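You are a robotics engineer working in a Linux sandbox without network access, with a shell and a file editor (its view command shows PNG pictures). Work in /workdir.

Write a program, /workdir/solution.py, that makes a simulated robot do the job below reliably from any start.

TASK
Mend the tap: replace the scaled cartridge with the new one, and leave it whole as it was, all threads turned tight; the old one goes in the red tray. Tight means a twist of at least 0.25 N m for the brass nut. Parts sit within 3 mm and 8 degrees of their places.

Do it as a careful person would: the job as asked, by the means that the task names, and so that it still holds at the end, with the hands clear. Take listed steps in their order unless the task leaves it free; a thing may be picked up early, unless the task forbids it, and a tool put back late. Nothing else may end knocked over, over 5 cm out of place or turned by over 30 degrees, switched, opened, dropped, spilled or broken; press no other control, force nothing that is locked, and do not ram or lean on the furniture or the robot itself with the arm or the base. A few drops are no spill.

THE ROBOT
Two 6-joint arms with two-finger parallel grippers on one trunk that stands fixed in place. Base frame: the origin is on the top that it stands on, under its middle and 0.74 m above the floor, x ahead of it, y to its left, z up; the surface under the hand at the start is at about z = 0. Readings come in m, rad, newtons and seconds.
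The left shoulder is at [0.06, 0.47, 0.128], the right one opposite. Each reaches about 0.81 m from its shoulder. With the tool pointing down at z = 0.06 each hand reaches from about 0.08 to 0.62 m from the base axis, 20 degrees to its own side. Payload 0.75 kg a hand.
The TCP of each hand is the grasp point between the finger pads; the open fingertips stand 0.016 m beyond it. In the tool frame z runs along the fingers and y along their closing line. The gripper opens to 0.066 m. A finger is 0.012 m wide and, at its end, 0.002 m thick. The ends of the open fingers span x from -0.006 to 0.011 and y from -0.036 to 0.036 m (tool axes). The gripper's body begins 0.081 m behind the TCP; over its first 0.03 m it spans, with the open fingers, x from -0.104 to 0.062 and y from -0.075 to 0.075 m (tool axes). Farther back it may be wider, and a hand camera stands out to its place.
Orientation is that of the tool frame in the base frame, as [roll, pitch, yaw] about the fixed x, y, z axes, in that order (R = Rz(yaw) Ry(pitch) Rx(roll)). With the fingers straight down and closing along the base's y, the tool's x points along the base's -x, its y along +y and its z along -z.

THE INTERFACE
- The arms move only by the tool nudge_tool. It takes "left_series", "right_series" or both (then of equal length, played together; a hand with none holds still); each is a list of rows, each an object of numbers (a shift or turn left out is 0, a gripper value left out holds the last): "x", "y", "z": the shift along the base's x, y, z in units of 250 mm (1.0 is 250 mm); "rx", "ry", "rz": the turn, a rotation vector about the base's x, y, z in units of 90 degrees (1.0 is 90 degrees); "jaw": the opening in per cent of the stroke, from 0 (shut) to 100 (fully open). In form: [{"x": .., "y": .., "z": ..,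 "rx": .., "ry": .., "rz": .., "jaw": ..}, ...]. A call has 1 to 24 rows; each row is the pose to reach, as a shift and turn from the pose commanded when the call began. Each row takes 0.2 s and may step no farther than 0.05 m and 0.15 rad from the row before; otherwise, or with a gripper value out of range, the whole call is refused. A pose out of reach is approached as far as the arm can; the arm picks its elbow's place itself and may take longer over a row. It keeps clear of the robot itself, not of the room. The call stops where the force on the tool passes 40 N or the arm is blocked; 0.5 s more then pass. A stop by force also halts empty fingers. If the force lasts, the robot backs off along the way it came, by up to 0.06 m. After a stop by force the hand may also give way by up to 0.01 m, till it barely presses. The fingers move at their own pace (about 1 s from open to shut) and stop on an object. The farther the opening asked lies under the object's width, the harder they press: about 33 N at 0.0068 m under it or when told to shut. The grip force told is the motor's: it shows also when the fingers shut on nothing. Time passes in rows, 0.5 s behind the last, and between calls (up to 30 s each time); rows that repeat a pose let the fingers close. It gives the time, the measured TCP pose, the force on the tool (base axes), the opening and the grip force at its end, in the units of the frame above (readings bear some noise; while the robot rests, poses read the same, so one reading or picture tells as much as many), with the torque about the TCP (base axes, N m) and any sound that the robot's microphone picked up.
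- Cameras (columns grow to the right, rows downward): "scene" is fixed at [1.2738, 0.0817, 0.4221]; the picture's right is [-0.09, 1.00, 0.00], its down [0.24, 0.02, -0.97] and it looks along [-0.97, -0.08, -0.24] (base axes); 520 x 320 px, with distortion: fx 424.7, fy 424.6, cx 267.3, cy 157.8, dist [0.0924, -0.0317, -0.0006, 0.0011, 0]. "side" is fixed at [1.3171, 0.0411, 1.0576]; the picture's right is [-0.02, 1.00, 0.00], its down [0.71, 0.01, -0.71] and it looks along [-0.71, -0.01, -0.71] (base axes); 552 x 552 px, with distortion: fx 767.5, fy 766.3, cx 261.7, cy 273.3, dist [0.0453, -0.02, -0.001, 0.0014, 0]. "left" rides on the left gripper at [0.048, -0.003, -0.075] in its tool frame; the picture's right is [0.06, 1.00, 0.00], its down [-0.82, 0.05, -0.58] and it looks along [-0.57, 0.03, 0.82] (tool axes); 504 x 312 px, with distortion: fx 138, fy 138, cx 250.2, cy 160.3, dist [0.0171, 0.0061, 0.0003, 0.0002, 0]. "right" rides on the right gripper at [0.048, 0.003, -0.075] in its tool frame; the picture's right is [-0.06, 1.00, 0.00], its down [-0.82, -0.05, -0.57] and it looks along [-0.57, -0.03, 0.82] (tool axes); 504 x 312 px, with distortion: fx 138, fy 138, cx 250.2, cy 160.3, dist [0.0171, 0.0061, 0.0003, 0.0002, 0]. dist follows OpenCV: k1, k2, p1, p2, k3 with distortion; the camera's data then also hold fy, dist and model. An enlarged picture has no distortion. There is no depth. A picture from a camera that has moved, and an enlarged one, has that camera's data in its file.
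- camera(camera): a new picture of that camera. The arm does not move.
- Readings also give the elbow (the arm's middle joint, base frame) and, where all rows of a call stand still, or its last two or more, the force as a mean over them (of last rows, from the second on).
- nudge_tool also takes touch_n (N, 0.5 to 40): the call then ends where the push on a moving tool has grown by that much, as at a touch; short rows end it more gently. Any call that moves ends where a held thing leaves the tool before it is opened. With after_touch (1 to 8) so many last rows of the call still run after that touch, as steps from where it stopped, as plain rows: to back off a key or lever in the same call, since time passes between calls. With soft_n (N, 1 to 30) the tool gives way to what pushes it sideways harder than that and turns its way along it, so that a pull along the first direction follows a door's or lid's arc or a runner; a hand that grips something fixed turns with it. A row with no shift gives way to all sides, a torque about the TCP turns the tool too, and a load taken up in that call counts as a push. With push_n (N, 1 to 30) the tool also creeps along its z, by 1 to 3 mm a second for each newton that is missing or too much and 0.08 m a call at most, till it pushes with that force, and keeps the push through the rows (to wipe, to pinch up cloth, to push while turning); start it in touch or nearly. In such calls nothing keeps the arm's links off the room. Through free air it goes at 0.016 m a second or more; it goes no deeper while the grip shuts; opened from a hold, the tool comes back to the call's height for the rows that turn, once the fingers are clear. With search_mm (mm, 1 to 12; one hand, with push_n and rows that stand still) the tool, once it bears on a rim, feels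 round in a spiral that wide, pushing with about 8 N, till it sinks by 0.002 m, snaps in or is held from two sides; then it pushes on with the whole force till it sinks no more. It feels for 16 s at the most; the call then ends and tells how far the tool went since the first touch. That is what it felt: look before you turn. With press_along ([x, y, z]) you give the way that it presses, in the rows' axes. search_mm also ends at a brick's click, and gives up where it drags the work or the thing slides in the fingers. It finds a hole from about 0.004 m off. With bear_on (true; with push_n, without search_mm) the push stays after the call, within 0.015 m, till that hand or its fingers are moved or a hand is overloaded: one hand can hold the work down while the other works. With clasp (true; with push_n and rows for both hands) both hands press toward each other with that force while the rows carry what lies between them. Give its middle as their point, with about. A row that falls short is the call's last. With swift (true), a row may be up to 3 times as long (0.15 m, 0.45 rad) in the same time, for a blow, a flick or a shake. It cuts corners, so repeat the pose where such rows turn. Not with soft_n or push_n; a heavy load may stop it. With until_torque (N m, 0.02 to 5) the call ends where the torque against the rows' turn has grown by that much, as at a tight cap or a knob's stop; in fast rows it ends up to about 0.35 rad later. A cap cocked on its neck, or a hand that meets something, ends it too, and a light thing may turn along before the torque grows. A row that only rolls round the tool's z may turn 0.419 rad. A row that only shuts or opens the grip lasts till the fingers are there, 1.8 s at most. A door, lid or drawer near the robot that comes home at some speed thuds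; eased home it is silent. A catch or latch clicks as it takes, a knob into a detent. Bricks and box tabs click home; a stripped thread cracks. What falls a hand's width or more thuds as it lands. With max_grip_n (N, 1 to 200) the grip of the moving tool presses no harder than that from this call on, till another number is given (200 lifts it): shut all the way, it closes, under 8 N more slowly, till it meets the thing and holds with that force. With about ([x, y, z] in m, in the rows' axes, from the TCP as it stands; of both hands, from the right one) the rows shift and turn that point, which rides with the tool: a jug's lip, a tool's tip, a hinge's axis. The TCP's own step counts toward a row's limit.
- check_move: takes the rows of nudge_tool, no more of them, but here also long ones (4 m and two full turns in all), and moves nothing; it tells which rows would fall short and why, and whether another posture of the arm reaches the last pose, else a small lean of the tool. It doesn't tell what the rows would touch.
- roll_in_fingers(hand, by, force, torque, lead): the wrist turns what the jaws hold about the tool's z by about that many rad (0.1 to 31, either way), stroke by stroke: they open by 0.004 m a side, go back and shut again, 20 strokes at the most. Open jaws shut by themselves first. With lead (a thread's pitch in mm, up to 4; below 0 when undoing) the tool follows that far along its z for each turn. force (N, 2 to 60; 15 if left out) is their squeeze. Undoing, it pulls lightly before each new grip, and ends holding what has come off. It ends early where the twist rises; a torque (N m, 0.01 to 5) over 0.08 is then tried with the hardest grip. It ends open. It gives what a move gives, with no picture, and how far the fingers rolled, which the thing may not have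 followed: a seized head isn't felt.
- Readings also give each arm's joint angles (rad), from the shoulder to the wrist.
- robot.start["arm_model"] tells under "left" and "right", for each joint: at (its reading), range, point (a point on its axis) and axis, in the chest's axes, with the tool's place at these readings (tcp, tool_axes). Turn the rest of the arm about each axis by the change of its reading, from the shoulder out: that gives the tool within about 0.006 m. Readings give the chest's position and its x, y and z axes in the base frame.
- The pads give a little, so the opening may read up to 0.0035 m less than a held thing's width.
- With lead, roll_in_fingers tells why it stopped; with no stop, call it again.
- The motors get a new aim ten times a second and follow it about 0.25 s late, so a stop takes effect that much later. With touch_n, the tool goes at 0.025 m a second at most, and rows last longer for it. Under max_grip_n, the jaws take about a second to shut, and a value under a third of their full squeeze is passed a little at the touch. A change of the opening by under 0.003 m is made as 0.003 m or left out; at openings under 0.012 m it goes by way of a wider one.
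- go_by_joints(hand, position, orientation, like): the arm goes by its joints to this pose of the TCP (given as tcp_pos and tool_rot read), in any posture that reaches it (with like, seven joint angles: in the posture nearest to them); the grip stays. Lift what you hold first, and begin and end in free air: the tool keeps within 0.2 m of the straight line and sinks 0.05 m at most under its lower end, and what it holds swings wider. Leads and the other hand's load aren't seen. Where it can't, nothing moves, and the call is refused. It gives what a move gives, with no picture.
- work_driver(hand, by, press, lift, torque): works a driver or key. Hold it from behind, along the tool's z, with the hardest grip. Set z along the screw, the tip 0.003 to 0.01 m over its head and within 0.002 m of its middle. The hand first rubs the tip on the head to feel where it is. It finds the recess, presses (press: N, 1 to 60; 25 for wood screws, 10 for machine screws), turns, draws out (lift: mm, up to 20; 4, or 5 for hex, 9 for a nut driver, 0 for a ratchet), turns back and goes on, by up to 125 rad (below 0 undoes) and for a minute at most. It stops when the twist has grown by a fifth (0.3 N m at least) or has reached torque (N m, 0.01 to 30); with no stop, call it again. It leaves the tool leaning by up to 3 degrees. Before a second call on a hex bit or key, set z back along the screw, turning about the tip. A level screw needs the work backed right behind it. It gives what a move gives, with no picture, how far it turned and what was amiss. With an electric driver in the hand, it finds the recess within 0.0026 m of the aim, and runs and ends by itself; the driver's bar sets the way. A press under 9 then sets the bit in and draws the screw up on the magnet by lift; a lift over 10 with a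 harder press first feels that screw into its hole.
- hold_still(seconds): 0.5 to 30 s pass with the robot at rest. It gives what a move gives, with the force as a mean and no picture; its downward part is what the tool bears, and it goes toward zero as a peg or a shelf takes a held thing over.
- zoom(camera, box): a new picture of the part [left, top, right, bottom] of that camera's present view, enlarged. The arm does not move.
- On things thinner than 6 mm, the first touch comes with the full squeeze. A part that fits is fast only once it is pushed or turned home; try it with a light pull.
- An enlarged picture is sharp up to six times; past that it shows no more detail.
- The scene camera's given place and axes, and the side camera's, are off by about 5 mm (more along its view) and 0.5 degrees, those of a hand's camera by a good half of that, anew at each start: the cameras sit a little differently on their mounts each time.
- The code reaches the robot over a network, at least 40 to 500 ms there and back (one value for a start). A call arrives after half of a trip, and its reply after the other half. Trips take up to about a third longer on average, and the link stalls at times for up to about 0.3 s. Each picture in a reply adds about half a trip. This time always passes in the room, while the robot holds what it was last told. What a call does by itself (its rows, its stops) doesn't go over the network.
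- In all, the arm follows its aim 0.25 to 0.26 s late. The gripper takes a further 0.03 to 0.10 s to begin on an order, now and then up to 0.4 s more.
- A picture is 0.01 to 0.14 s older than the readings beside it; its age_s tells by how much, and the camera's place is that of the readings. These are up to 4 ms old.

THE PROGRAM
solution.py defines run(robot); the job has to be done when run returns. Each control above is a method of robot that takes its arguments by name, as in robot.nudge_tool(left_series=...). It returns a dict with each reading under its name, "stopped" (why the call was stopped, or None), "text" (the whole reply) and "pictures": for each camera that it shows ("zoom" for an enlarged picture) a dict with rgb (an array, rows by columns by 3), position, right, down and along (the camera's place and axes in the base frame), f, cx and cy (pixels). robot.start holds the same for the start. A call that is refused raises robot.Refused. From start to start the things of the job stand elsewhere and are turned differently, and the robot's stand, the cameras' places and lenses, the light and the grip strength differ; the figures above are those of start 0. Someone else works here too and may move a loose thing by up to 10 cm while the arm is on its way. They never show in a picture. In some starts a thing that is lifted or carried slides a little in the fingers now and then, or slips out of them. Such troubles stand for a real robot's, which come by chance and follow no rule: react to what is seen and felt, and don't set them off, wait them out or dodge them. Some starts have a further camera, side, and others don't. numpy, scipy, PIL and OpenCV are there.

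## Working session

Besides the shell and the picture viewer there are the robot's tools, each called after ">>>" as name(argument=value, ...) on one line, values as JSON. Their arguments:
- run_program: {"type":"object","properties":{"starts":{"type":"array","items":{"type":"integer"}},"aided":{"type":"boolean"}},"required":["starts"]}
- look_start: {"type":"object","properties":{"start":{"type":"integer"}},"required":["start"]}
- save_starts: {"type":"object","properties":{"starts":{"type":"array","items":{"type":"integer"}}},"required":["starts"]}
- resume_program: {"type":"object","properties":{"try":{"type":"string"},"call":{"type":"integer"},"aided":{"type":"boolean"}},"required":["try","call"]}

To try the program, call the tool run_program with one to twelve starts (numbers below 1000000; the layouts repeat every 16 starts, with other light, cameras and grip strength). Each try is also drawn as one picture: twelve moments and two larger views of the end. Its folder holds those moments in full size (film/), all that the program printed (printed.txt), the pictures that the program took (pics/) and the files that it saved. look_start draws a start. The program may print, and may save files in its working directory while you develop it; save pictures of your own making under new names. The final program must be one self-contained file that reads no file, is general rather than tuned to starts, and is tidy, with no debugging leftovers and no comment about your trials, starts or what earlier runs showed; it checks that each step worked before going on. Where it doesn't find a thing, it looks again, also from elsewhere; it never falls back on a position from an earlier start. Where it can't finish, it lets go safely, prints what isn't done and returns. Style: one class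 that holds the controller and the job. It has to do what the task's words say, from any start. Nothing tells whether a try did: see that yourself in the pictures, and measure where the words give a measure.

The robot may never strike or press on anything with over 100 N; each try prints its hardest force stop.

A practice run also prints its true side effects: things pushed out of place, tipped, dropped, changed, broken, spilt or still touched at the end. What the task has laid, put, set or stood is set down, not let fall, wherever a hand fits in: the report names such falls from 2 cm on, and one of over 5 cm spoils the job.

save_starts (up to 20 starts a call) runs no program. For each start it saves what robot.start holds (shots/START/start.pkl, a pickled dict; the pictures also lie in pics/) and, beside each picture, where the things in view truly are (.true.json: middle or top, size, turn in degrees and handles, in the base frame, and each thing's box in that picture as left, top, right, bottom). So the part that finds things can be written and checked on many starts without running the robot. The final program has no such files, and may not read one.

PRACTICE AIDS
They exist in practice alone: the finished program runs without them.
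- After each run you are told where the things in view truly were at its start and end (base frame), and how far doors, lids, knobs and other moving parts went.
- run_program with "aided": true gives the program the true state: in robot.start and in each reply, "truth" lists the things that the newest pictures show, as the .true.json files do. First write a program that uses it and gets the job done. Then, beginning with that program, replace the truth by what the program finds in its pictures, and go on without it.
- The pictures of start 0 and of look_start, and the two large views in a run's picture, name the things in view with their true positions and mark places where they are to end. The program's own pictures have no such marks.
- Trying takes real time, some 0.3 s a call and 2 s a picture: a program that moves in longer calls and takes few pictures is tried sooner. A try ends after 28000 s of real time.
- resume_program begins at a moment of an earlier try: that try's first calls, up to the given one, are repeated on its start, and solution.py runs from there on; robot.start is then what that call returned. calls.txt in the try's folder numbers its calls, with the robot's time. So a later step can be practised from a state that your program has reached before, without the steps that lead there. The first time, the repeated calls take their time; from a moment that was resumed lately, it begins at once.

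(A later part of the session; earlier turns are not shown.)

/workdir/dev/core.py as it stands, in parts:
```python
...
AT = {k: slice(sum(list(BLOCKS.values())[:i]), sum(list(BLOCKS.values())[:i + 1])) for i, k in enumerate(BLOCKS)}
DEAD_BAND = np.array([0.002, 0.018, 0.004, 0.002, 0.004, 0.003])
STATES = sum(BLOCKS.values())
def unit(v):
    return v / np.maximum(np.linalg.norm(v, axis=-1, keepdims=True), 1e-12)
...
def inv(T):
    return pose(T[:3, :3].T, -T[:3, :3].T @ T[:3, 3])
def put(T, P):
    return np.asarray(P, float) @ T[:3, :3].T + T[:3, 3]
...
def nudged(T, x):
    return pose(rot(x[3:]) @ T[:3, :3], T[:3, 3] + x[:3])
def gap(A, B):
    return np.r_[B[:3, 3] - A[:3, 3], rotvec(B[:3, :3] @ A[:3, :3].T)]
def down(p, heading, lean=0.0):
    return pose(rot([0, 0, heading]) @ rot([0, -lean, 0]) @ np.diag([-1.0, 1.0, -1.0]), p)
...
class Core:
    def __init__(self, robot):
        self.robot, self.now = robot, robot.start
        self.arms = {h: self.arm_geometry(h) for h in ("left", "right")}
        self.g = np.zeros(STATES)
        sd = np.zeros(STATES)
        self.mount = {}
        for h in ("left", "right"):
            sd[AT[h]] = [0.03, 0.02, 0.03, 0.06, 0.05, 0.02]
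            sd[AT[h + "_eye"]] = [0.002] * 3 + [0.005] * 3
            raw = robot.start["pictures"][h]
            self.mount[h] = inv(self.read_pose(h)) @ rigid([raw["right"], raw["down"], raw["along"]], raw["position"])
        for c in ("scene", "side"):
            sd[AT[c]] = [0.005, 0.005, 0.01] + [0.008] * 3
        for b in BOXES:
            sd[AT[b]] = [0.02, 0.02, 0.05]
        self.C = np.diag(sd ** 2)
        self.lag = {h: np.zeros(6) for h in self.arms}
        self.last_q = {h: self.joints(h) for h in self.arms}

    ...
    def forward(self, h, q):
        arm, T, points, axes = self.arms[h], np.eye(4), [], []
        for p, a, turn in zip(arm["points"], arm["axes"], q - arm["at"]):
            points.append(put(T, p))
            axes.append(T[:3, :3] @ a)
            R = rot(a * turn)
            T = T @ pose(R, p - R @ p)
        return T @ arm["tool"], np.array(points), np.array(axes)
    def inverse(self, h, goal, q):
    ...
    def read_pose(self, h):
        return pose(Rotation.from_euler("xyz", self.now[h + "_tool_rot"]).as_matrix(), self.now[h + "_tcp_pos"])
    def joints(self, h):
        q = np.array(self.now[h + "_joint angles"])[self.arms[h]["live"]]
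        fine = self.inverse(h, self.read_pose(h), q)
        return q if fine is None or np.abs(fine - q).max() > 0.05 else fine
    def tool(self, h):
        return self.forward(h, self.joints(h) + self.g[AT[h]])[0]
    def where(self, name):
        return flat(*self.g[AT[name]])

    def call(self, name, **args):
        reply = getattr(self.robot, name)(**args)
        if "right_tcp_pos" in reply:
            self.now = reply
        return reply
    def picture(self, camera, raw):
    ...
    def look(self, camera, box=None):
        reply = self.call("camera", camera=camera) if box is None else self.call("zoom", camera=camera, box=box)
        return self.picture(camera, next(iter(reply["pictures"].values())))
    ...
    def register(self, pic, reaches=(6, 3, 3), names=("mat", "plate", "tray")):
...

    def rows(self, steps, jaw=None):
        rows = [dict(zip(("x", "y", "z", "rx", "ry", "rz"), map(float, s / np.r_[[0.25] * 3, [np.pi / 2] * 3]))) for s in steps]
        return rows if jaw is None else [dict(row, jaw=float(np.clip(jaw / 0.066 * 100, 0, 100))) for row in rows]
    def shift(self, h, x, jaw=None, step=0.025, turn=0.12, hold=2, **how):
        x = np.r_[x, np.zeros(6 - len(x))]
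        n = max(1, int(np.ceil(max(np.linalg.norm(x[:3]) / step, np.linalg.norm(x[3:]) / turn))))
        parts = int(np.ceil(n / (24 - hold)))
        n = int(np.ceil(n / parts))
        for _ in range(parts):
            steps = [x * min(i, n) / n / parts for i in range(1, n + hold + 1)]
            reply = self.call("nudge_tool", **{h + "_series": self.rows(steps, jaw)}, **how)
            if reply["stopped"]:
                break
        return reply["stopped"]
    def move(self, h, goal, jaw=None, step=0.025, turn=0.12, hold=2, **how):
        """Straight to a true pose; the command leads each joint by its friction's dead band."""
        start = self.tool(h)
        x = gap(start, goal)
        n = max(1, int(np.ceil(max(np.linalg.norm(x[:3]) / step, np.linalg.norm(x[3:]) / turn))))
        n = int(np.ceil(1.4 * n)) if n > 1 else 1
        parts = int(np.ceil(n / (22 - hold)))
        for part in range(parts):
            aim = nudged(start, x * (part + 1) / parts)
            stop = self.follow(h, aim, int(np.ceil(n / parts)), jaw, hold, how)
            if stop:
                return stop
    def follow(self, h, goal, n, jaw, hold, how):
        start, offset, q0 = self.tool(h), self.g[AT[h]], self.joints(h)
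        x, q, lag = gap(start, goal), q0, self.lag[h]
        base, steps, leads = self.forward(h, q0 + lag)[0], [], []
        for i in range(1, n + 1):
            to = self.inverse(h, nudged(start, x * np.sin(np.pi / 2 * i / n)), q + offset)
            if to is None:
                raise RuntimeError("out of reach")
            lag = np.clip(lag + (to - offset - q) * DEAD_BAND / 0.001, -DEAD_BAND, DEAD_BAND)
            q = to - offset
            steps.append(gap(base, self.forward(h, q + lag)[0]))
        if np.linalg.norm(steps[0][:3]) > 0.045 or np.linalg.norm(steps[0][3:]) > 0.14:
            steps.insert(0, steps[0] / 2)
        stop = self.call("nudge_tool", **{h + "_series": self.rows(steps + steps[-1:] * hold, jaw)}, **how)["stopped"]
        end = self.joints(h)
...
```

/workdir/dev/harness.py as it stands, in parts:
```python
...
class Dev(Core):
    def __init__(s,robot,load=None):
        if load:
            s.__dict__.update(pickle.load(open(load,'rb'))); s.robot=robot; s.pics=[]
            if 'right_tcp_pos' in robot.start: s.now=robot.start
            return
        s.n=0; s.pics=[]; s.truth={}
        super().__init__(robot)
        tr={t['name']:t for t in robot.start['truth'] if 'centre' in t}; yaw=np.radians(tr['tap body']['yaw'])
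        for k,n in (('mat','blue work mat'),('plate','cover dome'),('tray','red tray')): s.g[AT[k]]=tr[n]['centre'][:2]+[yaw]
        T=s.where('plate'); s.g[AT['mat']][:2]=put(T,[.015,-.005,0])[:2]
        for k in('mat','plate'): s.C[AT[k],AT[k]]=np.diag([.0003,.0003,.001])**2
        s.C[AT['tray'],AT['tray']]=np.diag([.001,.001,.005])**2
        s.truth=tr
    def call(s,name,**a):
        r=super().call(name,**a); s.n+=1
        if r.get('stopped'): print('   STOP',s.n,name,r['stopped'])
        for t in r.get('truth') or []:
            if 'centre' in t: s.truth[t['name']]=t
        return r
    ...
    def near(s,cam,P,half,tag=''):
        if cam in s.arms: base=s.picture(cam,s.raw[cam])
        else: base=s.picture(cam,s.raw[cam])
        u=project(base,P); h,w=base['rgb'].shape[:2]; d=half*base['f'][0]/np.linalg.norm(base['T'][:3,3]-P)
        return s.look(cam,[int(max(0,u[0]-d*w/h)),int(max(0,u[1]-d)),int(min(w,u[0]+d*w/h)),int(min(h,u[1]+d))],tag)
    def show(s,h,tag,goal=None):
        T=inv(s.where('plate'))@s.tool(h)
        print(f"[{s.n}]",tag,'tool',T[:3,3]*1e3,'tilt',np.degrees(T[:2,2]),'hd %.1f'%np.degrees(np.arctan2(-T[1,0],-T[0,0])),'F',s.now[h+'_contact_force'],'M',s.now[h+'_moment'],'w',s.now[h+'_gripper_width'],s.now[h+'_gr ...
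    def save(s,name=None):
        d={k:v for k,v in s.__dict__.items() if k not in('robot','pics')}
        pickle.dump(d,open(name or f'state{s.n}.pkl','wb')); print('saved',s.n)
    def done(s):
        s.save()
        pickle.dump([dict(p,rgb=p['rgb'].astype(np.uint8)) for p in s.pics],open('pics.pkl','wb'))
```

```bash
cd /workdir && cat > dev/t6.py <<'EOF'
import pickle,numpy as np,cv2
np.set_printoptions(precision=1,suppress=True,linewidth=170)
rows=[]
for s in (0,1,2):
    L=pickle.load(open(f'runs/014_start{s}/log.pkl','rb'))
    for l in L:
        S=l['pts'][1]; hor=lambda p:np.linalg.norm((p-S)[:2])
        u=(l['T'][:3,3]-S)*[1,1,0]; u/=np.linalg.norm(u)
        re=(l['pts'][2]-S)@u; rw=(l['pts'][4]-S)@u
        lead=l['path'][-1]-l['q']; d=l['path'][-1]-l['path'][-8]; tot=l['path'][-1]-l['path'][0]
        rows.append(np.r_[s,re,rw,lead,np.sign(d)*(np.abs(d)>[.006,.02,.012,.01,.01,.01])*(np.sign(tot)==np.sign(d)),l['tag']=='far'])
R=np.array(rows)
for j in range(6):
    for sg in (-1,1):
        m=R[:,9+j]==sg
        if m.sum()<4: continue
        y=R[m,3+j]*1e3
        for nm,A in (('const',np.ones((m.sum(),1))),('re,rw',np.c_[np.ones(m.sum()),R[m,1],R[m,2]]),('rw',np.c_[np.ones(m.sum()),R[m,2]])):
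            if j not in(1,2) and nm!='const': continue
            c=np.linalg.lstsq(A,y,rcond=None)[0]; r=y-A@c
            print(j,sg,m.sum(),nm,c,'sd %.1f'%r.std(),'per start',np.array([r[R[m,0]==s].mean() for s in (0,1,2)]),'far/near',np.array([r[R[m,15]==k].mean() for k in (1,0)]))
EOF
python dev/t6.py 2>/dev/null
```

```text
0 -1 95 const [-2.6] sd 2.3 per start [ 0.6 -0.9  0.4] far/near [ 0.1 -0.1]
0 1 92 const [1.5] sd 1.8 per start [ 0.8 -0.  -0.8] far/near [-0.1  0. ]
1 -1 96 const [-39.4] sd 6.9 per start [ 2.3 -1.8 -0.5] far/near [ 0.3 -0.1]
1 -1 96 re,rw [ -3.5 -14.3 -80.6] sd 2.6 per start [ 0.7 -0.9  0.2] far/near [-0.2  0.1]
1 -1 96 rw [  0.1 -93.8] sd 2.6 per start [ 0.7 -0.9  0.2] far/near [-0.2  0.1]
1 1 96 const [-2.9] sd 4.0 per start [-0.1  0.9 -0.8] far/near [-0.4  0.2]
1 1 96 re,rw [  8.3  10.9 -28.5] sd 3.7 per start [-0.5  1.3 -0.8] far/near [ 0.1 -0.1]
1 1 96 rw [  5.6 -18.6] sd 3.7 per start [-0.5  1.3 -0.7] far/near [ 0.1 -0.1]
2 -1 95 const [-14.5] sd 7.0 per start [ 0.7 -1.9  1.3] far/near [-0.9  0.4]
2 -1 95 re,rw [ -8.8 -18.2  -5.6] sd 6.8 per start [ 0.2 -1.5  1.3] far/near [-0.1  0. ]
2 -1 95 rw [ -4.3 -22.2] sd 6.8 per start [ 0.2 -1.5  1.2] far/near [-0.1  0. ]
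2 1 101 const [0.6] sd 3.9 per start [-0.3  0.1  0.2] far/near [-0.  0.]
2 1 101 re,rw [  6.8  16.9 -20.2] sd 3.9 per start [-0.3  0.2  0.2] far/near [-0.1  0.1]
2 1 101 rw [ 2.6 -4.7] sd 3.9 per start [-0.3  0.1  0.2] far/near [-0.1  0. ]
4 -1 57 const [-2.6] sd 3.1 per start [ 0.5 -0.6  0.1] far/near [ 0.1 -0.1]
4 1 69 const [4.4] sd 4.9 per start [-1.6  1.3  0.2] far/near [ 0.2 -0.2]
5 -1 97 const [-5.3] sd 3.0 per start [ 1.1 -0.7 -0.5] far/near [ 0.7 -0.4]
5 1 98 const [4.2] sd 3.4 per start [-0.  -0.7  0.8] far/near [-0.3  0.1]
```

```bash
cd /workdir && python - <<'EOF'
s=open('dev/core.py').read()
i=s.index("    def rows(self, steps, jaw=None):")
s=s[:i]+'''    def rows(self, steps, jaw=None):
        rows = [dict(zip(("x", "y", "z", "rx", "ry", "rz"), map(float, s / np.r_[[0.25] * 3, [np.pi / 2] * 3]))) for s in steps]
        return rows if jaw is None else [dict(row, jaw=float(np.clip(jaw / 0.066 * 100, 0, 100))) for row in rows]
    def nudge(self, h, steps, jaw=None, **how):
        before = self.read_pose(h)
        reply = self.call("nudge_tool", **{h + "_series": self.rows(steps, jaw)}, **how)
        if reply["stopped"] or "push_n" in how:
            went = gap(before, self.read_pose(h))
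            x = np.array(steps[-1])
            for part in (slice(0, 3), slice(3, 6)):
                way = unit(x[part])
                x[part] = way * (went[part] @ way)
            self.aim[h], self.tied[h] = nudged(self.aim[h], x), False
        else:
            self.aim[h] = nudged(self.aim[h], steps[-1])
        return reply["stopped"]
    def slack(self, h, q):
        """How far the command leads each joint while the joint goes back (first row) or on (second row)."""
        points = self.forward(h, q)[1]
        out = np.linalg.norm((points[4] - points[1])[:2])
        return SLACK + out * SLACK_PER_M + self.bias[h]
    def tie(self, h, goal=None):
        q = self.joints(h) if goal is None else self.inverse(h, goal, self.joints(h) + self.g[AT[h]]) - self.g[AT[h]]
        q = q + self.slack(h, q).mean(0)
        aim = self.forward(h, q)[0]
        like = np.zeros(7)
        like[self.arms[h]["live"]] = q
        stop = self.call("go_by_joints", hand=h, position=aim[:3, 3].tolist(), like=like.tolist(),
                         orientation=Rotation.from_matrix(aim[:3, :3]).as_euler("xyz").tolist())["stopped"]
        self.aim[h], self.tied[h] = aim, not stop
        self.bias[h][:] = 0
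        return stop
    def shift(self, h, x, jaw=None, step=0.025, turn=0.12, hold=2, **how):
        x = np.r_[x, np.zeros(6 - len(x))]
        n = max(1, int(np.ceil(max(np.linalg.norm(x[:3]) / step, np.linalg.norm(x[3:]) / turn))))
        parts = int(np.ceil(n / (24 - hold)))
        n = int(np.ceil(n / parts))
        for _ in range(parts):
            stop = self.nudge(h, [x * min(i, n) / n / parts for i in range(1, n + hold + 1)], jaw, **how)
            if stop:
                return stop
    def spin(self, h, angle, rise=0.0, jaw=None, turn=0.4, hold=1, **how):
        axis = -self.aim[h][:3, 2]
        return self.shift(h, np.r_[axis * rise, axis * angle], jaw, turn=turn, hold=hold, **how)
    def move(self, h, goal, jaw=None, step=0.025, turn=0.12, hold=2, relax=True, **how):
        start, q = self.tool(h), self.joints(h) + self.g[AT[h]]
        x = gap(start, goal)
        n = max(1, int(np.ceil(max(np.linalg.norm(x[:3]) / step, np.linalg.norm(x[3:]) / turn))))
        n = int(np.ceil(1.5 * n)) if n > 1 else 1
        path = []
        for i in range(1, n + 1):
            q = self.inverse(h, nudged(start, x * np.sin(np.pi / 2 * i / n)), q)
            if q is None:
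                raise RuntimeError("out of reach")
            path.append(q - self.g[AT[h]])
        return self.follow(h, path, jaw, hold, relax, **how)
    def follow(self, h, path, jaw=None, hold=2, relax=True, **how):
        q = self.joints(h)
        if np.abs(path[-1] - q)[:3].max() > 0.1:
            self.bias[h] *= 0.3
        low, high = self.slack(h, q)
        aim = self.inverse(h, self.aim[h], q)
        share = np.full(6, 0.5) if aim is None else ((aim - q - low) / (high - low)).clip(0, 1)
        aims = []
        for to in path:
            share = (share + (to - q) / 0.001).clip(0, 1)
            low, high = self.slack(h, to)
            q, lead = to, low + share * (high - low)
            aims.append(self.forward(h, q + lead)[0])
        first = gap(self.aim[h], aims[0])
        if np.linalg.norm(first[:3]) > 0.04 or np.linalg.norm(first[3:]) > 0.14:
            aims.insert(0, nudged(self.aim[h], first / 2))
        aims += aims[-1:] * hold
        if relax:
            aims.append(self.forward(h, q + (low + high) / 2)[0])
        for part in np.array_split(np.array(aims), int(np.ceil(len(aims) / 24))):
            stop = self.nudge(h, [gap(self.aim[h], T) for T in part], jaw, **how)
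            if stop:
                return stop
        short = q - self.joints(h)
        self.bias[h] += self.gain * short * [share == 0, share == 1]
    gain=0.5
    def settle(self, h, goal, near=0.0006, high=0.0015, tries=5, **how):
        for i in range(tries):
            error = gap(self.tool(h), goal)
            if np.linalg.norm(error[:2]) < near and abs(error[2]) < high and np.linalg.norm(error[3:]) < 0.015:
                break
            stop = self.move(h, goal, **how)
            if self.verbose: print('      settle',gap(self.tool(h),goal)*1e3)
            if stop:
                return stop
    verbose=False
'''
s=s.replace("DEAD_BAND = np.array([0.002, 0.018, 0.004, 0.002, 0.004, 0.003])","""SLACK = np.array([[-2.4, 0, -13, -2, -3, -4.5], [1.5, -3, 0.5, 2, 4, 4]]) / 1000
SLACK_PER_M = np.array([[0, -94, 0, 0, 0, 0], [0] * 6]) / 1000""")
s=s.replace("        self.lag = {h: np.zeros(6) for h in self.arms}\n","""        self.aim = {h: self.read_pose(h) for h in self.arms}
        self.tied = {h: False for h in self.arms}
        self.bias = {h: np.zeros((2, 6)) for h in self.arms}
""")
open('dev/core.py','w').write(s)
EOF
cat > solution.py <<'EOF'
import sys; sys.path.insert(0,'/workdir/dev')
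from harness import *
def run(robot):
    b=Dev(robot); h='left'; rng=np.random.default_rng(1)
    S=np.array([.06,.47,0])
    def P(r,a,z,hd=0): return down(S+[r*np.cos(a),r*np.sin(a),z],a+hd)
    b.tie(h,P(.4,-.2,.25))
    for relax,hold in ((True,2),(True,4),(False,2)):
        E=[]
        for i in range(7):
            r=rng.uniform(.45,.56); z=rng.uniform(.04,.14); a=rng.uniform(-.3,-.1); hd=rng.uniform(-.6,.6)
            b.move(h,P(r,a,z+.04,hd),relax=relax,hold=hold); G=P(r,a,z,hd); e=[]
            for k in range(4):
                b.move(h,G,relax=relax,hold=hold,step=.012); x=gap(b.tool(h),G); e.append([np.linalg.norm(x[:2])*1e3,x[2]*1e3,np.degrees(np.linalg.norm(x[3:]))])
            b.call('hold_still',seconds=4); x=gap(b.tool(h),G); e.append([np.linalg.norm(x[:2])*1e3,x[2]*1e3,np.degrees(np.linalg.norm(x[3:]))])
            E.append(e); print(np.array(e).T.ravel(),b.now[h+'_mean force'])
        print(relax,hold,np.sqrt((np.array(E)**2).mean(0)).T.ravel())
EOF
```

```text
(no output)
```

>>> run_program(starts=[0], aided=true)

```text
start 0: the program ran to its end; ended at 356 s after 127 calls; force stops 0; side effects: none; picture: runs/015_start0/film.png
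truly, at the start (base frame, m): new cartridge middle [0.331, 0.107, 0.039], turned 154.0 degrees; cover dome middle [0.453, -0.092, 0.104], turned 135.0 degrees; tap lever middle [0.427, -0.066, 0.14], turned 135.0 degrees; red tray top [0.559, -0.233, 0.012], turned 135.0 degrees; tap leaflet middle [0.196, -0.208, 0.133], turned 148.0 degrees; tap body middle [0.433, -0.072, 0.054], turned 135.0 degrees; blue work mat middle [0.445, -0.078, 0.004], turned 135.0 degrees; red tray middle [0.559, -0.233, 0.018], turned 135.0 degrees
truly, at the end (base frame, m): new cartridge middle [0.331, 0.107, 0.039], turned 154.0 degrees; cover dome middle [0.453, -0.092, 0.104], turned 135.0 degrees; tap lever middle [0.427, -0.066, 0.14], turned 135.0 degrees; red tray top [0.559, -0.233, 0.012], turned 135.0 degrees; tap leaflet middle [0.196, -0.208, 0.133], turned 148.0 degrees; tap body middle [0.433, -0.072, 0.054], turned 135.0 degrees; blue work mat middle [0.445, -0.078, 0.004], turned 135.0 degrees; red tray middle [0.559, -0.233, 0.018], turned 135.0 degrees
[ 0.4  1.3  0.5  0.8  0.6  1.5  0.5 -0.9  0.2 -1.3  0.5  0.2  0.   0.2  0.2] [-2.36, 0.75, -1.46]
[ 0.3  0.6  1.   0.3  0.3 -0.1 -0.1 -0.4  0.  -0.1  0.1  0.2  0.4  0.1  0.1] [1.9, -0.07, 0.03]
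[ 0.7  1.2  0.3  0.5  0.3  1.6 -0.4 -0.1 -0.4 -1.2  0.3  0.3  0.1  0.2  0.2] [-1.45, 0.25, -0.67]
[ 1.4  0.9  0.5  0.8  0.4  0.7  1.   1.2 -0.6 -1.6  0.3  0.2  0.2  0.2  0.1] [-1.24, 0.11, -0.94]
[ 0.5  0.6  0.6  0.5  0.7 -0.7 -0.7  0.8 -0.3 -0.8  0.1  0.1  0.3  0.2  0.2] [-0.24, 0.1, -0.29]
[ 0.7  0.2  0.4  1.1  0.8  1.7  0.1 -1.3  1.2  0.7  0.2  0.1  0.2  0.2  0.1] [0.86, -0.21, -0.13]
[ 0.4  0.6  0.7  0.3  0.3  0.9 -4.4 -0.5  1.7  1.3  0.3  0.4  0.2  0.3  0.3] [1.5, -0.38, 0.07]
True 2 [0.7 0.9 0.6 0.7 0.5 1.2 1.8 0.8 0.8 1.1 0.3 0.2 0.2 0.2 0.2]
[ 0.4  1.1  0.5  0.5  0.4  0.4  0.4 -0.2 -0.6 -0.8  0.   0.2  0.3  0.2  0.2] [1.47, -0.38, 0.15]
[ 0.8  0.4  0.3  0.7  0.6  1.9 -0.6 -0.1 -0.2 -0.2  0.4  0.3  0.2  0.1  0.1] [2.38, -0.3, 0.45]
[ 0.6  0.5  0.8  0.2  0.1  2.3  0.6  0.3 -0.3 -0.8  0.4  0.2  0.2  0.2  0.2] [0.26, -0.07, -0.32]
[ 0.7  0.3  0.3  0.5  0.5  0.2  0.8 -0.4  0.4  1.4  0.1  0.2  0.1  0.2  0.2] [3.78, -0.78, 0.72]
[ 0.5  0.7  1.4  1.2  0.7  1.7 -0.7 -1.5  2.   0.8  0.3  0.2  0.4  0.2  0.1] [-0.58, 0.03, -0.6]
[ 0.5  0.1  0.4  0.3  0.2 -1.5 -1.1 -0.4  2.1  1.5  0.2  0.1  0.1  0.4  0.2] [0.35, 0.05, -0.15]
[ 0.3  0.7  0.1  0.4  0.4  2.8  0.   0.  -1.2 -1.5  0.3  0.4  0.1  0.1  0.1] [0.0, -0.02, -0.22]
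True 4 [0.6 0.6 0.7 0.6 0.5 1.8 0.7 0.6 1.2 1.1 0.3 0.3 0.2 0.2 0.2]
[ 0.5  0.9  2.2  1.2  1.7 -1.1 -0.5  1.1  1.8  1.8  0.3  0.3  0.6  0.2  0.2] [-5.1, 0.54, -0.82]
[ 0.5  0.7  0.4  0.9  0.3  0.8  1.7 -0.7 -0.6  0.5  0.   0.3  0.1  0.3  0.1] [-0.15, 0.11, 0.85]
[ 0.8  0.4  1.1  0.7  0.5  4.4 -0.2 -0.2  0.1 -1.   0.3  0.2  0.2  0.2  0.2] [4.39, -1.08, -0.76]
[ 0.6  0.3  0.9  0.4  0.2 -0.2  1.3 -0.  -0.7  0.5  0.2  0.5  0.4  0.3  0.1] [-0.03, 0.03, 0.74]
[ 0.7  0.9  0.5  0.8  0.6  2.6  0.2 -0.4 -2.2 -1.   0.5  0.2  0.3  0.4  0.2] [-0.9, 0.09, 0.77]
[ 0.8  0.3  0.6  1.6  2.2  0.2  1.4  1.  -2.5 -4.9  0.2  0.2  0.3  0.5  0.7] [0.94, -0.05, -1.31]
[ 0.3  0.6  1.   1.3  1.9 -0.4  0.1  0.2  0.2  0.4  0.3  0.4  0.2  0.2  0.3] [-1.81, 0.32, 0.41]
False 2 [0.6 0.6 1.1 1.1 1.3 2.  1.  0.7 1.5 2.1 0.3 0.3 0.3 0.3 0.3]
```

```bash
cd /workdir && python - <<'EOF'
s=open('dev/core.py').read()
s=s.replace("near=0.0006, high=0.0015, tries=5","near=0.0008, high=0.002, tries=3")
open('dev/core.py','w').write(s)
s=open('dev/harness.py').read()
s=s.replace("s.n=0; s.pics=[]; s.truth={}","s.n=0; s.pics=[]; s.truth={}; s.raw=robot.start['pictures']")
s=s.replace("print('   STOP',s.n,name,r['stopped'])","print('   STOP',s.n,name,r['stopped'][:110])")
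s=s.replace("s.now.get('stopped') or '', ' '.join(l for l in s.now['text'].split('\\n') if not l.startswith(('left_','right_','chest','t:','right joints','left joints'))))","' '.join(l for l in s.now['text'].split('\\n') if not l.startswith(('left_','right_','chest','t:','right joints','left joints','stops so','stopped in'))))")
s+='''    def tr(s,*names):
        for n in names:
            t=s.truth[n]; print('      ',n,put(inv(s.where('plate')),t['centre'])*1e3,'yaw',t['yaw'],'tilt',t.get('tilt'))
'''
open('dev/harness.py','w').write(s)
EOF
cat > solution.py <<'EOF'
import sys; sys.path.insert(0,'/workdir/dev')
from harness import *
def run(robot):
    b=Dev(robot); h='right'
    try:
        for c in('scene','side'): print(c,b.register(b.picture(c,b.raw[c]),(14,7,4,3)))
        P=lambda x,y,z:put(b.where('plate'),[x,y,z]); yaw=b.g[AT['plate']][2]; hd=yaw-np.pi/2
        b.tie(h); b.move(h,down(P(0,.1,.29),hd)); print(b.register(b.look(h),(25,14,7,4,3)))
        for x,y,z,dh in [(0,.06,.23,0),(0,.03,.2,-1.2),(.12,.06,.2,1.0),(0,.01,.185,1.57)]:
            b.move(h,down(P(x,y,z),hd+dh)); print(b.register(b.look(h),(10,5,3)))
        def at(x,y,z,hd): b.move(h,down(P(x,y,z),hd),step=.012); b.settle(h,down(P(x,y,z),hd))
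        def grip(w=0): b.nudge(h,[np.zeros(6)],jaw=w)
        def park(x,y,zt,hd):
            b.move(h,down(P(x,y,.16),hd)); b.move(h,down(P(x,y,zt+.008),hd)); b.show(h,'over %.4f'%zt)
            b.shift(h,[0,0,-.03],step=.003,touch_n=5); b.show(h,'touch'); grip(.066); b.show(h,'open')
            b.move(h,down(P(x,y,.09),hd)); b.show(h,'up'); b.register(b.look(h)); b.move(h,down(P(x,y,.16),hd)); b.tie(h); b.show(h,'tied')
        at(0,0,.175,yaw); at(0,0,.143,yaw); b.show(h,'lever'); grip(); b.show(h,'grip'); z0=b.tool(h)[2,3]
        b.move(h,down(P(0,0,.172),yaw),step=.005); b.show(h,'pulled'); b.look(h); b.tr('tap lever')
        b.move(h,down(P(.08,.075,.175),yaw)); park(.228,.075,z0-.122+.008,yaw); b.tr('tap lever')
        b.move(h,down(P(0,0,.17),yaw)); b.register(b.look(h)); at(0,0,.112,yaw); grip(); b.show(h,'dome'); z0=b.tool(h)[2,3]
        b.move(h,down(P(0,0,.17),yaw),step=.008); b.show(h,'up'); b.look(h)
        park(.167,.075,z0-.088+.008,yaw); b.tr('cover dome')
        b.move(h,down(P(0,0,.17),yaw)); b.register(b.look(h)); b.move(h,down(P(0,0,.16),hd-1.5)); b.register(b.look(h)); at(0,0,.111,hd-1.5); b.show(h,'nut'); b.look(h); b.save()
        for k in range(4):
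            grip(); b.show(h,'grip'); b.spin(h,3.0); b.show(h,'turned'); b.look(h); b.tr('brass nut','tap body'); print(b.joints(h))
            grip(.06); b.spin(h,-3.0); b.show(h,'back')
    finally: b.done()
EOF
```

```text
(no output)
```

>>> run_program(starts=[0], aided=true)

```text
start 0: the program crashed; ended at 59 s after 27 calls; force stops 0; side effects: none; picture: runs/016_start0/film.png
truly, at the start (base frame, m): new cartridge middle [0.331, 0.107, 0.039], turned 154.0 degrees; cover dome middle [0.453, -0.092, 0.104], turned 135.0 degrees; tap lever middle [0.427, -0.066, 0.14], turned 135.0 degrees; red tray top [0.559, -0.233, 0.012], turned 135.0 degrees; tap leaflet middle [0.196, -0.208, 0.133], turned 148.0 degrees; tap body middle [0.433, -0.072, 0.054], turned 135.0 degrees; blue work mat middle [0.445, -0.078, 0.004], turned 135.0 degrees; red tray middle [0.559, -0.233, 0.018], turned 135.0 degrees
truly, at the end (base frame, m): new cartridge middle [0.331, 0.107, 0.039], turned 154.0 degrees; cover dome middle [0.453, -0.092, 0.104], turned 135.0 degrees; tap lever middle [0.251, 0.008, 0.026], turned 135.0 degrees; scaled cartridge middle [0.453, -0.092, 0.105], turned 135.0 degrees; red tray top [0.559, -0.233, 0.012], turned 135.0 degrees; tap leaflet middle [0.196, -0.208, 0.133], turned 148.0 degrees; tap body middle [0.433, -0.072, 0.054], turned 135.0 degrees; blue work mat middle [0.445, -0.078, 0.004], turned 135.0 degrees; red tray middle [0.559, -0.233, 0.018], turned 135.0 degrees; green draining board middle [0.349, -0.265, -0.138], turned 45.0 degrees
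ool [ -0.7   0.9 146.7] tilt [-0.1 -0.1] hd 0.2 F [-3.5, -3.6, 0.2] M [0.03, -0.05, 0.03] w 0.0453 32.9 heard: pop
[17] pulled tool [  0.1   0.8 169. ] tilt [-0.1  0.5] hd -0.1 F [-4.3, -3.4, -2.0] M [0.05, -0.1, 0.0] w 0.0453 33.6 
       tap lever [ 37.2   2.2 163. ] yaw 135.0 tilt 0
[21] over 0.0327 tool [175.3  77.3  34.6] tilt [-0.8  1.8] hd 0.3 F [-1.5, -2.8, -2.4] M [0.01, -0.06, -0.04] w 0.0453 33.0 
   STOP 22 nudge_tool stopped in row 7 (right hand): the force on the tool changed by as much as was asked; the commanded pose now l
[22] touch tool [176.7  72.7  32.3] tilt [-0.2  0.3] hd 0.1 F [-0.3, 0.0, -0.9] M [0.15, -0.11, 0.0] w 0.0453 32.9 
[23] open tool [176.3  73.5  32.6] tilt [-0.3  0.5] hd -0.0 F [0.6, 1.5, 0.5] M [0.05, -0.02, -0.01] w 0.066 0.0 
[24] up tool [176.1  76.5  78.7] tilt [-0.5  1.5] hd -0.2 F [-1.7, -2.4, -0.7] M [0.08, -0.08, -0.01] w 0.066 0.0 
saved 26
Traceback (most recent call last):
  File "solution.py", line 19, in run
    b.move(h,down(P(.08,.075,.175),yaw)); park(.228,.075,z0-.122+.008,yaw); b.tr('tap lever')
                                          ~~~~^^^^^^^^^^^^^^^^^^^^^^^^^^^^
  File "solution.py", line 16, in park
    b.move(h,down(P(x,y,.09),hd)); b.show(h,'up'); b.register(b.look(h)); b.move(h,down(P(x,y,.16),hd)); b.tie(h); b.show(h,'tied')
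                                                                                                         ~~~~~^^^
  File "/workdir/dev/core.py", line 323, in tie
    stop = self.call("go_by_joints", hand=h, position=aim[:3, 3].tolist(), like=like.tolist(),
           ~~~~~~~~~^^^^^^^^^^^^^^^^^^^^^^^^^^^^^^^^^^^^^^^^^^^^^^^^^^^^^^^^^^^^^^^^^^^^^^^^^^
  File "/workdir/dev/harness.py", line 19, in call
    r=super().call(name,**a); s.n+=1
  File "/workdir/dev/core.py", line 211, in call
    reply = getattr(self.robot, name)(**args)
Refused: it found no way there; nothing moved
```

```bash
cd /workdir && head -42 $(ls -d runs/* | tail -1)/printed.txt | cut -c1-200
```

```text
scene {'mat': (125, 144), 'plate': (92, 94), 'tray': (84, 84)}
side {'mat': (140, 156), 'plate': (90, 90), 'tray': (64, 84)}
{'mat': (93, 105), 'plate': (76, 77), 'tray': (29, 51)}
{'mat': (91, 111), 'plate': (75, 75), 'tray': (38, 66)}
{'mat': (71, 86), 'plate': (53, 53), 'tray': (63, 64)}
{'mat': (58, 61), 'plate': (42, 42)}
{'mat': (78, 73), 'plate': (81, 77)}
[15] lever tool [ -0.7   0.1 143.5] tilt [-0.1 -0. ] hd 0.1 F [3.0, 3.4, 1.4] M [-0.09, 0.05, -0.01] w 0.066 0.0 
[16] grip tool [ -0.7   0.9 146.7] tilt [-0.1 -0.1] hd 0.2 F [-3.5, -3.6, 0.2] M [0.03, -0.05, 0.03] w 0.0453 32.9 heard: pop
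[17] pulled tool [  0.1   0.8 169. ] tilt [-0.1  0.5] hd -0.1 F [-4.3, -3.4, -2.0] M [0.05, -0.1, 0.0] w 0.0453 33.6 
       tap lever [ 37.2   2.2 163. ] yaw 135.0 tilt 0
[21] over 0.0327 tool [175.3  77.3  34.6] tilt [-0.8  1.8] hd 0.3 F [-1.5, -2.8, -2.4] M [0.01, -0.06, -0.04] w 0.0453 33.0 
   STOP 22 nudge_tool stopped in row 7 (right hand): the force on the tool changed by as much as was asked; the commanded pose now l
[22] touch tool [176.7  72.7  32.3] tilt [-0.2  0.3] hd 0.1 F [-0.3, 0.0, -0.9] M [0.15, -0.11, 0.0] w 0.0453 32.9 
[23] open tool [176.3  73.5  32.6] tilt [-0.3  0.5] hd -0.0 F [0.6, 1.5, 0.5] M [0.05, -0.02, -0.01] w 0.066 0.0 
[24] up tool [176.1  76.5  78.7] tilt [-0.5  1.5] hd -0.2 F [-1.7, -2.4, -0.7] M [0.08, -0.08, -0.01] w 0.066 0.0 
saved 26
Traceback (most recent call last):
  File "solution.py", line 19, in run
    b.move(h,down(P(.08,.075,.175),yaw)); park(.228,.075,z0-.122+.008,yaw); b.tr('tap lever')
                                          ~~~~^^^^^^^^^^^^^^^^^^^^^^^^^^^^
  File "solution.py", line 16, in park
    b.move(h,down(P(x,y,.09),hd)); b.show(h,'up'); b.register(b.look(h)); b.move(h,down(P(x,y,.16),hd)); b.tie(h); b.show(h,'tied')
                                                                                                         ~~~~~^^^
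  File "/workdir/dev/core.py", line 323, in tie
    stop = self.call("go_by_joints", hand=h, position=aim[:3, 3].tolist(), like=like.tolist(),
           ~~~~~~~~~^^^^^^^^^^^^^^^^^^^^^^^^^^^^^^^^^^^^^^^^^^^^^^^^^^^^^^^^^^^^^^^^^^^^^^^^^^
  File "/workdir/dev/harness.py", line 19, in call
    r=super().call(name,**a); s.n+=1
  File "/workdir/dev/core.py", line 211, in call
    reply = getattr(self.robot, name)(**args)
```

```bash
cd /workdir && python - <<'EOF'
s=open('solution.py').read()
s=s.replace("b.tie(h); b.move(h,down(P(0,.1,.29),hd))","b.tie('left'); b.move('left',down([.28,.345,.32],-.5)); b.tie(h); b.move(h,down(P(0,.1,.29),hd))")
open('solution.py','w').write(s)
s=open('dev/harness.py').read()
s=s.replace("        for t in r.get('truth')","        odd=[l for l in r['text'].split('\\n') if not l.startswith(('left_','right_','chest','t:','stops so','stopped in','heard'))]\n        if odd and name not in('camera','zoom'): print('   TEXT',s.n,name,odd)\n        for t in r.get('truth')")
open('dev/harness.py','w').write(s)
EOF
```

```text
(no output)
```

>>> run_program(starts=[0], aided=true)

```text
start 0: the program ran to its end; ended at 166 s after 74 calls; force stops 0; side effects: none; picture: runs/017_start0/film.png
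truly, at the start (base frame, m): new cartridge middle [0.331, 0.107, 0.039], turned 154.0 degrees; cover dome middle [0.453, -0.092, 0.104], turned 135.0 degrees; tap lever middle [0.427, -0.066, 0.14], turned 135.0 degrees; red tray top [0.559, -0.233, 0.012], turned 135.0 degrees; tap leaflet middle [0.196, -0.208, 0.133], turned 148.0 degrees; tap body middle [0.433, -0.072, 0.054], turned 135.0 degrees; blue work mat middle [0.445, -0.078, 0.004], turned 135.0 degrees; red tray middle [0.559, -0.233, 0.018], turned 135.0 degrees
truly, at the end (base frame, m): new cartridge middle [0.331, 0.108, 0.039], turned 154.0 degrees; cover dome middle [0.284, -0.023, 0.024], turned 135.0 degrees; brass nut middle [0.453, -0.092, 0.105], turned 94.0 degrees; tap lever middle [0.213, 0.044, 0.026], turned 135.0 degrees; scaled cartridge middle [0.453, -0.092, 0.105], turned 135.0 degrees; red tray top [0.559, -0.233, 0.012], turned 135.0 degrees; tap body middle [0.433, -0.072, 0.054], turned 135.0 degrees; blue work mat middle [0.446, -0.078, 0.004], turned 135.0 degrees; red tray middle [0.559, -0.233, 0.018], turned 135.0 degrees; tap leaflet middle [0.197, -0.207, 0.133], turned 148.0 degrees; green draining board middle [0.349, -0.265, -0.138], turned 45.0 degrees; face disc middle [0.523, -0.003, -0.31], turned 45.0 degrees
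z of: [1.571, -4.538]"]
[60] grip tool [ -0.3   0.5 111.4] tilt [-0.   0.1] hd -175.9 F [-2.0, -1.9, 0.5] M [0.08, -0.15, 0.02] w 0.049 33.0 
   TEXT 61 nudge_tool ["right joints allow a turn about the tool's z of: [4.538, -1.396]"]
[61] turned tool [  0.5   0.6 111.9] tilt [-0.  0.] hd -4.5 F [2.2, 3.9, 6.6] M [-0.3, 0.26, -0.06] w 0.049 32.6 
       brass nut [ -0.3   0.1 103. ] yaw 112.0 tilt 0
       tap body [28.   0.1 54. ] yaw 135.0 tilt 0
[ 0.8  0.7  0.8 -0.1  1.6 -1.5]
   TEXT 63 nudge_tool ["right joints allow a turn about the tool's z of: [4.538, -1.396]"]
   TEXT 64 nudge_tool ["right joints allow a turn about the tool's z of: [1.571, -4.538]"]
[64] back tool [  0.3  -0.1 112.6] tilt [-0.  -0.3] hd -175.7 F [-2.5, -0.9, -1.2] M [0.03, -0.06, -0.02] w 0.0598 0.0 
   TEXT 65 nudge_tool ["right joints allow a turn about the tool's z of: [1.571, -4.538]"]
[65] grip tool [  0.3   0.8 112.7] tilt [-0. -0.] hd -175.7 F [1.1, 1.3, 4.8] M [-0.1, 0.06, 0.02] w 0.0487 33.0 
   TEXT 66 nudge_tool ["right joints allow a turn about the tool's z of: [4.538, -1.396]"]
[66] turned tool [ -0.4   0.6 113.4] tilt [-0.  -0.1] hd -4.4 F [-2.7, -1.8, -0.9] M [-0.11, 0.23, -0.08] w 0.0487 32.5 
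       brass nut [ -0.3   0.1 104. ] yaw -77.0 tilt 0
       tap body [28.   0.1 54. ] yaw 135.0 tilt 0
[ 0.8  0.7  0.8 -0.1  1.6 -1.5]
   TEXT 68 nudge_tool ["right joints allow a turn about the tool's z of: [4.538, -1.396]"]
   TEXT 69 nudge_tool ["right joints allow a turn about the tool's z of: [1.571, -4.538]"]
[69] back tool [  0.2  -0.2 114. ] tilt [-0.  -0.3] hd -175.7 F [-1.0, -0.7, -1.5] M [0.01, 0.0, 0.01] w 0.0595 0.1 
   TEXT 70 nudge_tool ["right joints allow a turn about the tool's z of: [1.571, -4.538]"]
[70] grip tool [ -0.1   0.3 114.1] tilt [-0.  -0.1] hd -175.8 F [0.9, 2.0, 6.1] M [-0.34, 0.26, -0.03] w 0.0484 33.0 
   TEXT 71 nudge_tool ["right joints allow a turn about the tool's z of: [4.538, -1.396]"]
[71] turned tool [  0.2   0.6 114.6] tilt [ 0.  -0.2] hd -4.6 F [0.0, 0.2, 3.8] M [-0.05, 0.24, -0.04] w 0.0484 33.0 
       brass nut [ -0.3   0.1 105. ] yaw 94.0 tilt 0
       tap body [28.   0.1 54. ] yaw 135.0 tilt 0
[ 0.8  0.7  0.8 -0.1  1.6 -1.5]
   TEXT 73 nudge_tool ["right joints allow a turn about the tool's z of: [4.538, -1.396]"]
   TEXT 74 nudge_tool ["right joints allow a turn about the tool's z of: [1.571, -4.538]"]
[74] back tool [  0.3   0.1 115.4] tilt [-0.1 -0.4] hd -175.8 F [-1.2, -0.9, -0.3] M [-0.04, -0.01, 0.0] w 0.0605 0.1 
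saved 74
```

```bash
cd /workdir && head -38 $(ls -d runs/* | tail -1)/printed.txt | tail -31| cut -c1-200
```

```text
   TEXT 8 nudge_tool ["right joints allow a turn about the tool's z of: [1.745, -4.189]"]
{'mat': (69, 83), 'plate': (54, 53), 'tray': (63, 62)}
   TEXT 10 nudge_tool ["right joints allow a turn about the tool's z of: [3.316, -2.618]"]
   TEXT 11 nudge_tool ["right joints allow a turn about the tool's z of: [3.84, -2.269]"]
{'mat': (54, 57), 'plate': (34, 34)}
   TEXT 13 nudge_tool ["right joints allow a turn about the tool's z of: [4.538, -1.396]"]
{'mat': (77, 74), 'plate': (80, 78)}
   TEXT 15 nudge_tool ["right joints allow a turn about the tool's z of: [4.538, -1.396]"]
   TEXT 16 nudge_tool ["right joints allow a turn about the tool's z of: [4.538, -1.396]"]
   TEXT 17 nudge_tool ["right joints allow a turn about the tool's z of: [4.538, -1.396]"]
   TEXT 18 nudge_tool ["right joints allow a turn about the tool's z of: [4.538, -1.396]"]
   TEXT 19 nudge_tool ["right joints allow a turn about the tool's z of: [4.538, -1.396]"]
   TEXT 20 nudge_tool ["right joints allow a turn about the tool's z of: [4.538, -1.396]"]
[20] lever tool [ -0.2   0.6 143.2] tilt [-0.  -0.1] hd 0.2 F [-3.4, -4.6, -2.1] M [0.07, -0.04, 0.02] w 0.066 0.0 
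   TEXT 21 nudge_tool ["right joints allow a turn about the tool's z of: [4.538, -1.396]"]
[21] grip tool [ -0.2   0.6 143.3] tilt [-0.  -0.1] hd 0.2 F [0.2, 1.3, 2.0] M [0.01, -0.06, 0.0] w 0.0453 33.2 
   TEXT 22 nudge_tool ["right joints allow a turn about the tool's z of: [4.538, -1.396]"]
[22] pulled tool [ -0.2   0.6 170.9] tilt [-0.   0.2] hd 0.1 F [-4.4, -5.2, -3.1] M [0.01, -0.06, 0.01] w 0.0453 32.7 heard: pop
       tap lever [ 36.5   1.5 167. ] yaw 135.0 tilt 0
   TEXT 24 nudge_tool ["right joints allow a turn about the tool's z of: [4.363, -1.571]"]
   TEXT 25 nudge_tool ["right joints allow a turn about the tool's z of: [4.189, -1.92]"]
   TEXT 26 nudge_tool ["right joints allow a turn about the tool's z of: [4.189, -1.92]"]
[26] over 0.0293 tool [227.4  76.6  32.9] tilt [-0.3  0.6] hd 0.1 F [-0.6, -1.4, -2.2] M [0.03, -0.08, 0.03] w 0.0453 33.1 
   STOP 27 nudge_tool stopped in row 7 (right hand): the force on the tool changed by as much as was asked; the commanded pose now l
   TEXT 27 nudge_tool ["right joints allow a turn about the tool's z of: [4.189, -1.92]"]
[27] touch tool [228.4  73.3  29.6] tilt [ 0.3 -0.7] hd 0.1 F [0.2, 0.2, -0.2] M [0.09, 0.04, -0.02] w 0.0453 33.0 
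   TEXT 28 nudge_tool ["right joints allow a turn about the tool's z of: [4.189, -1.92]"]
[28] open tool [228.2  73.9  29.5] tilt [ 0.2 -0.6] hd 0.1 F [1.3, 3.5, 0.9] M [-0.06, 0.02, 0.01] w 0.066 0.1 
   TEXT 29 nudge_tool ["right joints allow a turn about the tool's z of: [4.189, -1.92]"]
[29] up tool [227.5  76.2  84.1] tilt [-0.  0.] hd -0.2 F [-0.6, -3.7, -1.9] M [0.06, -0.06, -0.03] w 0.066 0.0 
   TEXT 31 nudge_tool ["right joints allow a turn about the tool's z of: [4.189, -1.92]"]
```

```bash
cd /workdir && sed -i "s/'stops so','stopped in','heard'))\]/'stops so','stopped in','heard','right joints','left joints'))]/" dev/harness.py; grep -v TEXT runs/017_start0/printed.txt | sed -n 18,45p | cut -c1-200
```

```text
       tap lever [265.6  73.7  26. ] yaw 135.0 tilt 0
[36] dome tool [ -0.3   0.4 111.3] tilt [-0.  0.] hd -0.1 F [1.1, 1.8, 0.7] M [-0.01, 0.0, 0.03] w 0.0552 33.0 
[37] up tool [  0.3   0.3 171.5] tilt [0.1 0. ] hd 0.1 F [3.0, 2.7, 1.6] M [-0.03, 0.08, 0.0] w 0.0552 32.5 
[40] over 0.0313 tool [166.6  74.8  38.8] tilt [-0.1  0. ] hd 0.0 F [0.9, 3.0, 0.1] M [-0.01, 0.03, -0.02] w 0.0552 33.0 
   STOP 41 nudge_tool stopped in row 9 (right hand): the force on the tool changed by as much as was asked; the commanded pose now l
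[41] touch tool [167.5  72.   31.6] tilt [ 0.3 -1.3] hd -0.1 F [0.5, 0.9, 2.3] M [0.04, -0.01, 0.0] w 0.0552 32.9 
[42] open tool [167.   75.   31.8] tilt [ 0.1 -0.5] hd -0.1 F [-0.7, -2.7, 0.1] M [0.07, -0.07, 0.0] w 0.066 0.0 
[43] up tool [166.7  75.7  87.6] tilt [ 0.1 -0.2] hd -0.2 F [-0.8, -0.7, 0.0] M [-0.01, 0.07, -0.02] w 0.066 0.1 
[46] tied tool [166.9  76.1 159.1] tilt [-0.  -0.2] hd 0.2 F [-0.9, -2.0, -1.6] M [0.12, -0.02, 0.03] w 0.066 0.0 
       cover dome [168.7  71.5  24. ] yaw 135.0 tilt 0
[53] nut tool [ -0.3  -0.5 110.1] tilt [-0.1  0. ] hd -176.0 F [0.1, -1.0, 0.2] M [0.0, -0.07, 0.02] w 0.066 0.1 
saved 54
[55] grip tool [ -0.4   0.8 110.5] tilt [-0.2  0.3] hd -176.0 F [-3.9, -3.3, -0.6] M [0.28, -0.34, -0.01] w 0.049 33.7 
[56] turned tool [ -0.1   0.8 110.9] tilt [0.  0.3] hd -4.3 F [1.6, 1.8, 1.0] M [-0.26, -0.01, -0.07] w 0.0484 31.2 
       brass nut [ -0.3   0.1 102. ] yaw -60.0 tilt 0
       tap body [28.   0.1 54. ] yaw 135.0 tilt 0
[ 0.8  0.7  0.8 -0.1  1.6 -1.5]
[59] back tool [ -0.2  -0.1 111.4] tilt [-0.1  0. ] hd -175.6 F [0.5, 0.1, 0.3] M [-0.05, 0.07, -0.02] w 0.0605 0.1 
[60] grip tool [ -0.3   0.5 111.4] tilt [-0.   0.1] hd -175.9 F [-2.0, -1.9, 0.5] M [0.08, -0.15, 0.02] w 0.049 33.0 
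[61] turned tool [  0.5   0.6 111.9] tilt [-0.  0.] hd -4.5 F [2.2, 3.9, 6.6] M [-0.3, 0.26, -0.06] w 0.049 32.6 
       brass nut [ -0.3   0.1 103. ] yaw 112.0 tilt 0
       tap body [28.   0.1 54. ] yaw 135.0 tilt 0
[ 0.8  0.7  0.8 -0.1  1.6 -1.5]
[64] back tool [  0.3  -0.1 112.6] tilt [-0.  -0.3] hd -175.7 F [-2.5, -0.9, -1.2] M [0.03, -0.06, -0.02] w 0.0598 0.0 
[65] grip tool [  0.3   0.8 112.7] tilt [-0. -0.] hd -175.7 F [1.1, 1.3, 4.8] M [-0.1, 0.06, 0.02] w 0.0487 33.0 
[66] turned tool [ -0.4   0.6 113.4] tilt [-0.  -0.1] hd -4.4 F [-2.7, -1.8, -0.9] M [-0.11, 0.23, -0.08] w 0.0487 32.5 
       brass nut [ -0.3   0.1 104. ] yaw -77.0 tilt 0
       tap body [28.   0.1 54. ] yaw 135.0 tilt 0
```

```bash
cd /workdir && cat > solution.py <<'EOF'
import sys; sys.path.insert(0,'/workdir/dev')
from harness import *
def run(robot):
    b=Dev(robot,'/workdir/runs/017_start0/state74.pkl'); h='right'
    try:
        P=lambda x,y,z:put(b.where('plate'),[x,y,z]); yaw=b.g[AT['plate']][2]; hd=yaw-np.pi/2
        def at(x,y,z,hd): b.move(h,down(P(x,y,z),hd),step=.012); b.settle(h,down(P(x,y,z),hd))
        def grip(w=0): b.nudge(h,[np.zeros(6)],jaw=w)
        for k in range(12):
            grip(); b.spin(h,3.0); b.show(h,'turned'); b.tr('brass nut'); T=b.tool(h)
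            b.move(h,nudged(T,np.r_[0,0,.005,0,0,0]),relax=False); b.bias[h]*=0; b.show(h,'pull'); b.look(h);  b.tr('brass nut','tap body')
            if b.tool(h)[2,3]-T[2,3]>.003: break
            b.move(h,T); b.bias[h]*=0
            grip(.06); b.spin(h,-3.0)
        z0=T[2,3]
        b.move(h,down(P(0,0,.165),yaw),step=.006); b.show(h,'up'); b.look(h,[180,100,320,190]); b.near('scene',P(0,0,.12),.04); b.tr('brass nut','scaled cartridge'); zn=b.truth['brass nut']['centre'][2]-.01; zt=b.tool(h)[2,3]-zn+.008
        b.move(h,down(P(.105,.075,.16),yaw)); b.move(h,down(P(.105,.075,zt+.02),yaw)); at(.105,.075,zt-.001,yaw); b.show(h,'set %.4f'%zt); grip(.066); b.move(h,down(P(.105,.075,.09),yaw)); b.look(h); b.tr('brass nut')
        b.move(h,down(P(.105,.075,.17),yaw)); b.move(h,down(P(0,0,.17),hd)); b.register(b.look(h));  b.look(h,[200,80,300,145]); b.near('scene',P(0,0,.11),.035); b.near('side',P(0,0,.11),.035)
        grip(.04); at(0,0,.128,hd); b.look(h,[180,100,320,190]); grip(); b.show(h,'stem'); b.look(h,[180,100,320,190]);  b.near('scene',P(0,0,.11),.035); b.save()
        for z in (.135,.145,.16,.172):
            b.move(h,down(P(0,0,z),hd),step=.005); b.show(h,'lift'); b.look(h); b.tr('scaled cartridge')
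        b.near('scene',P(0,0,.125),.045); b.near('side',P(0,0,.11),.035)
    finally: b.done()
EOF
```

```text
(no output)
```

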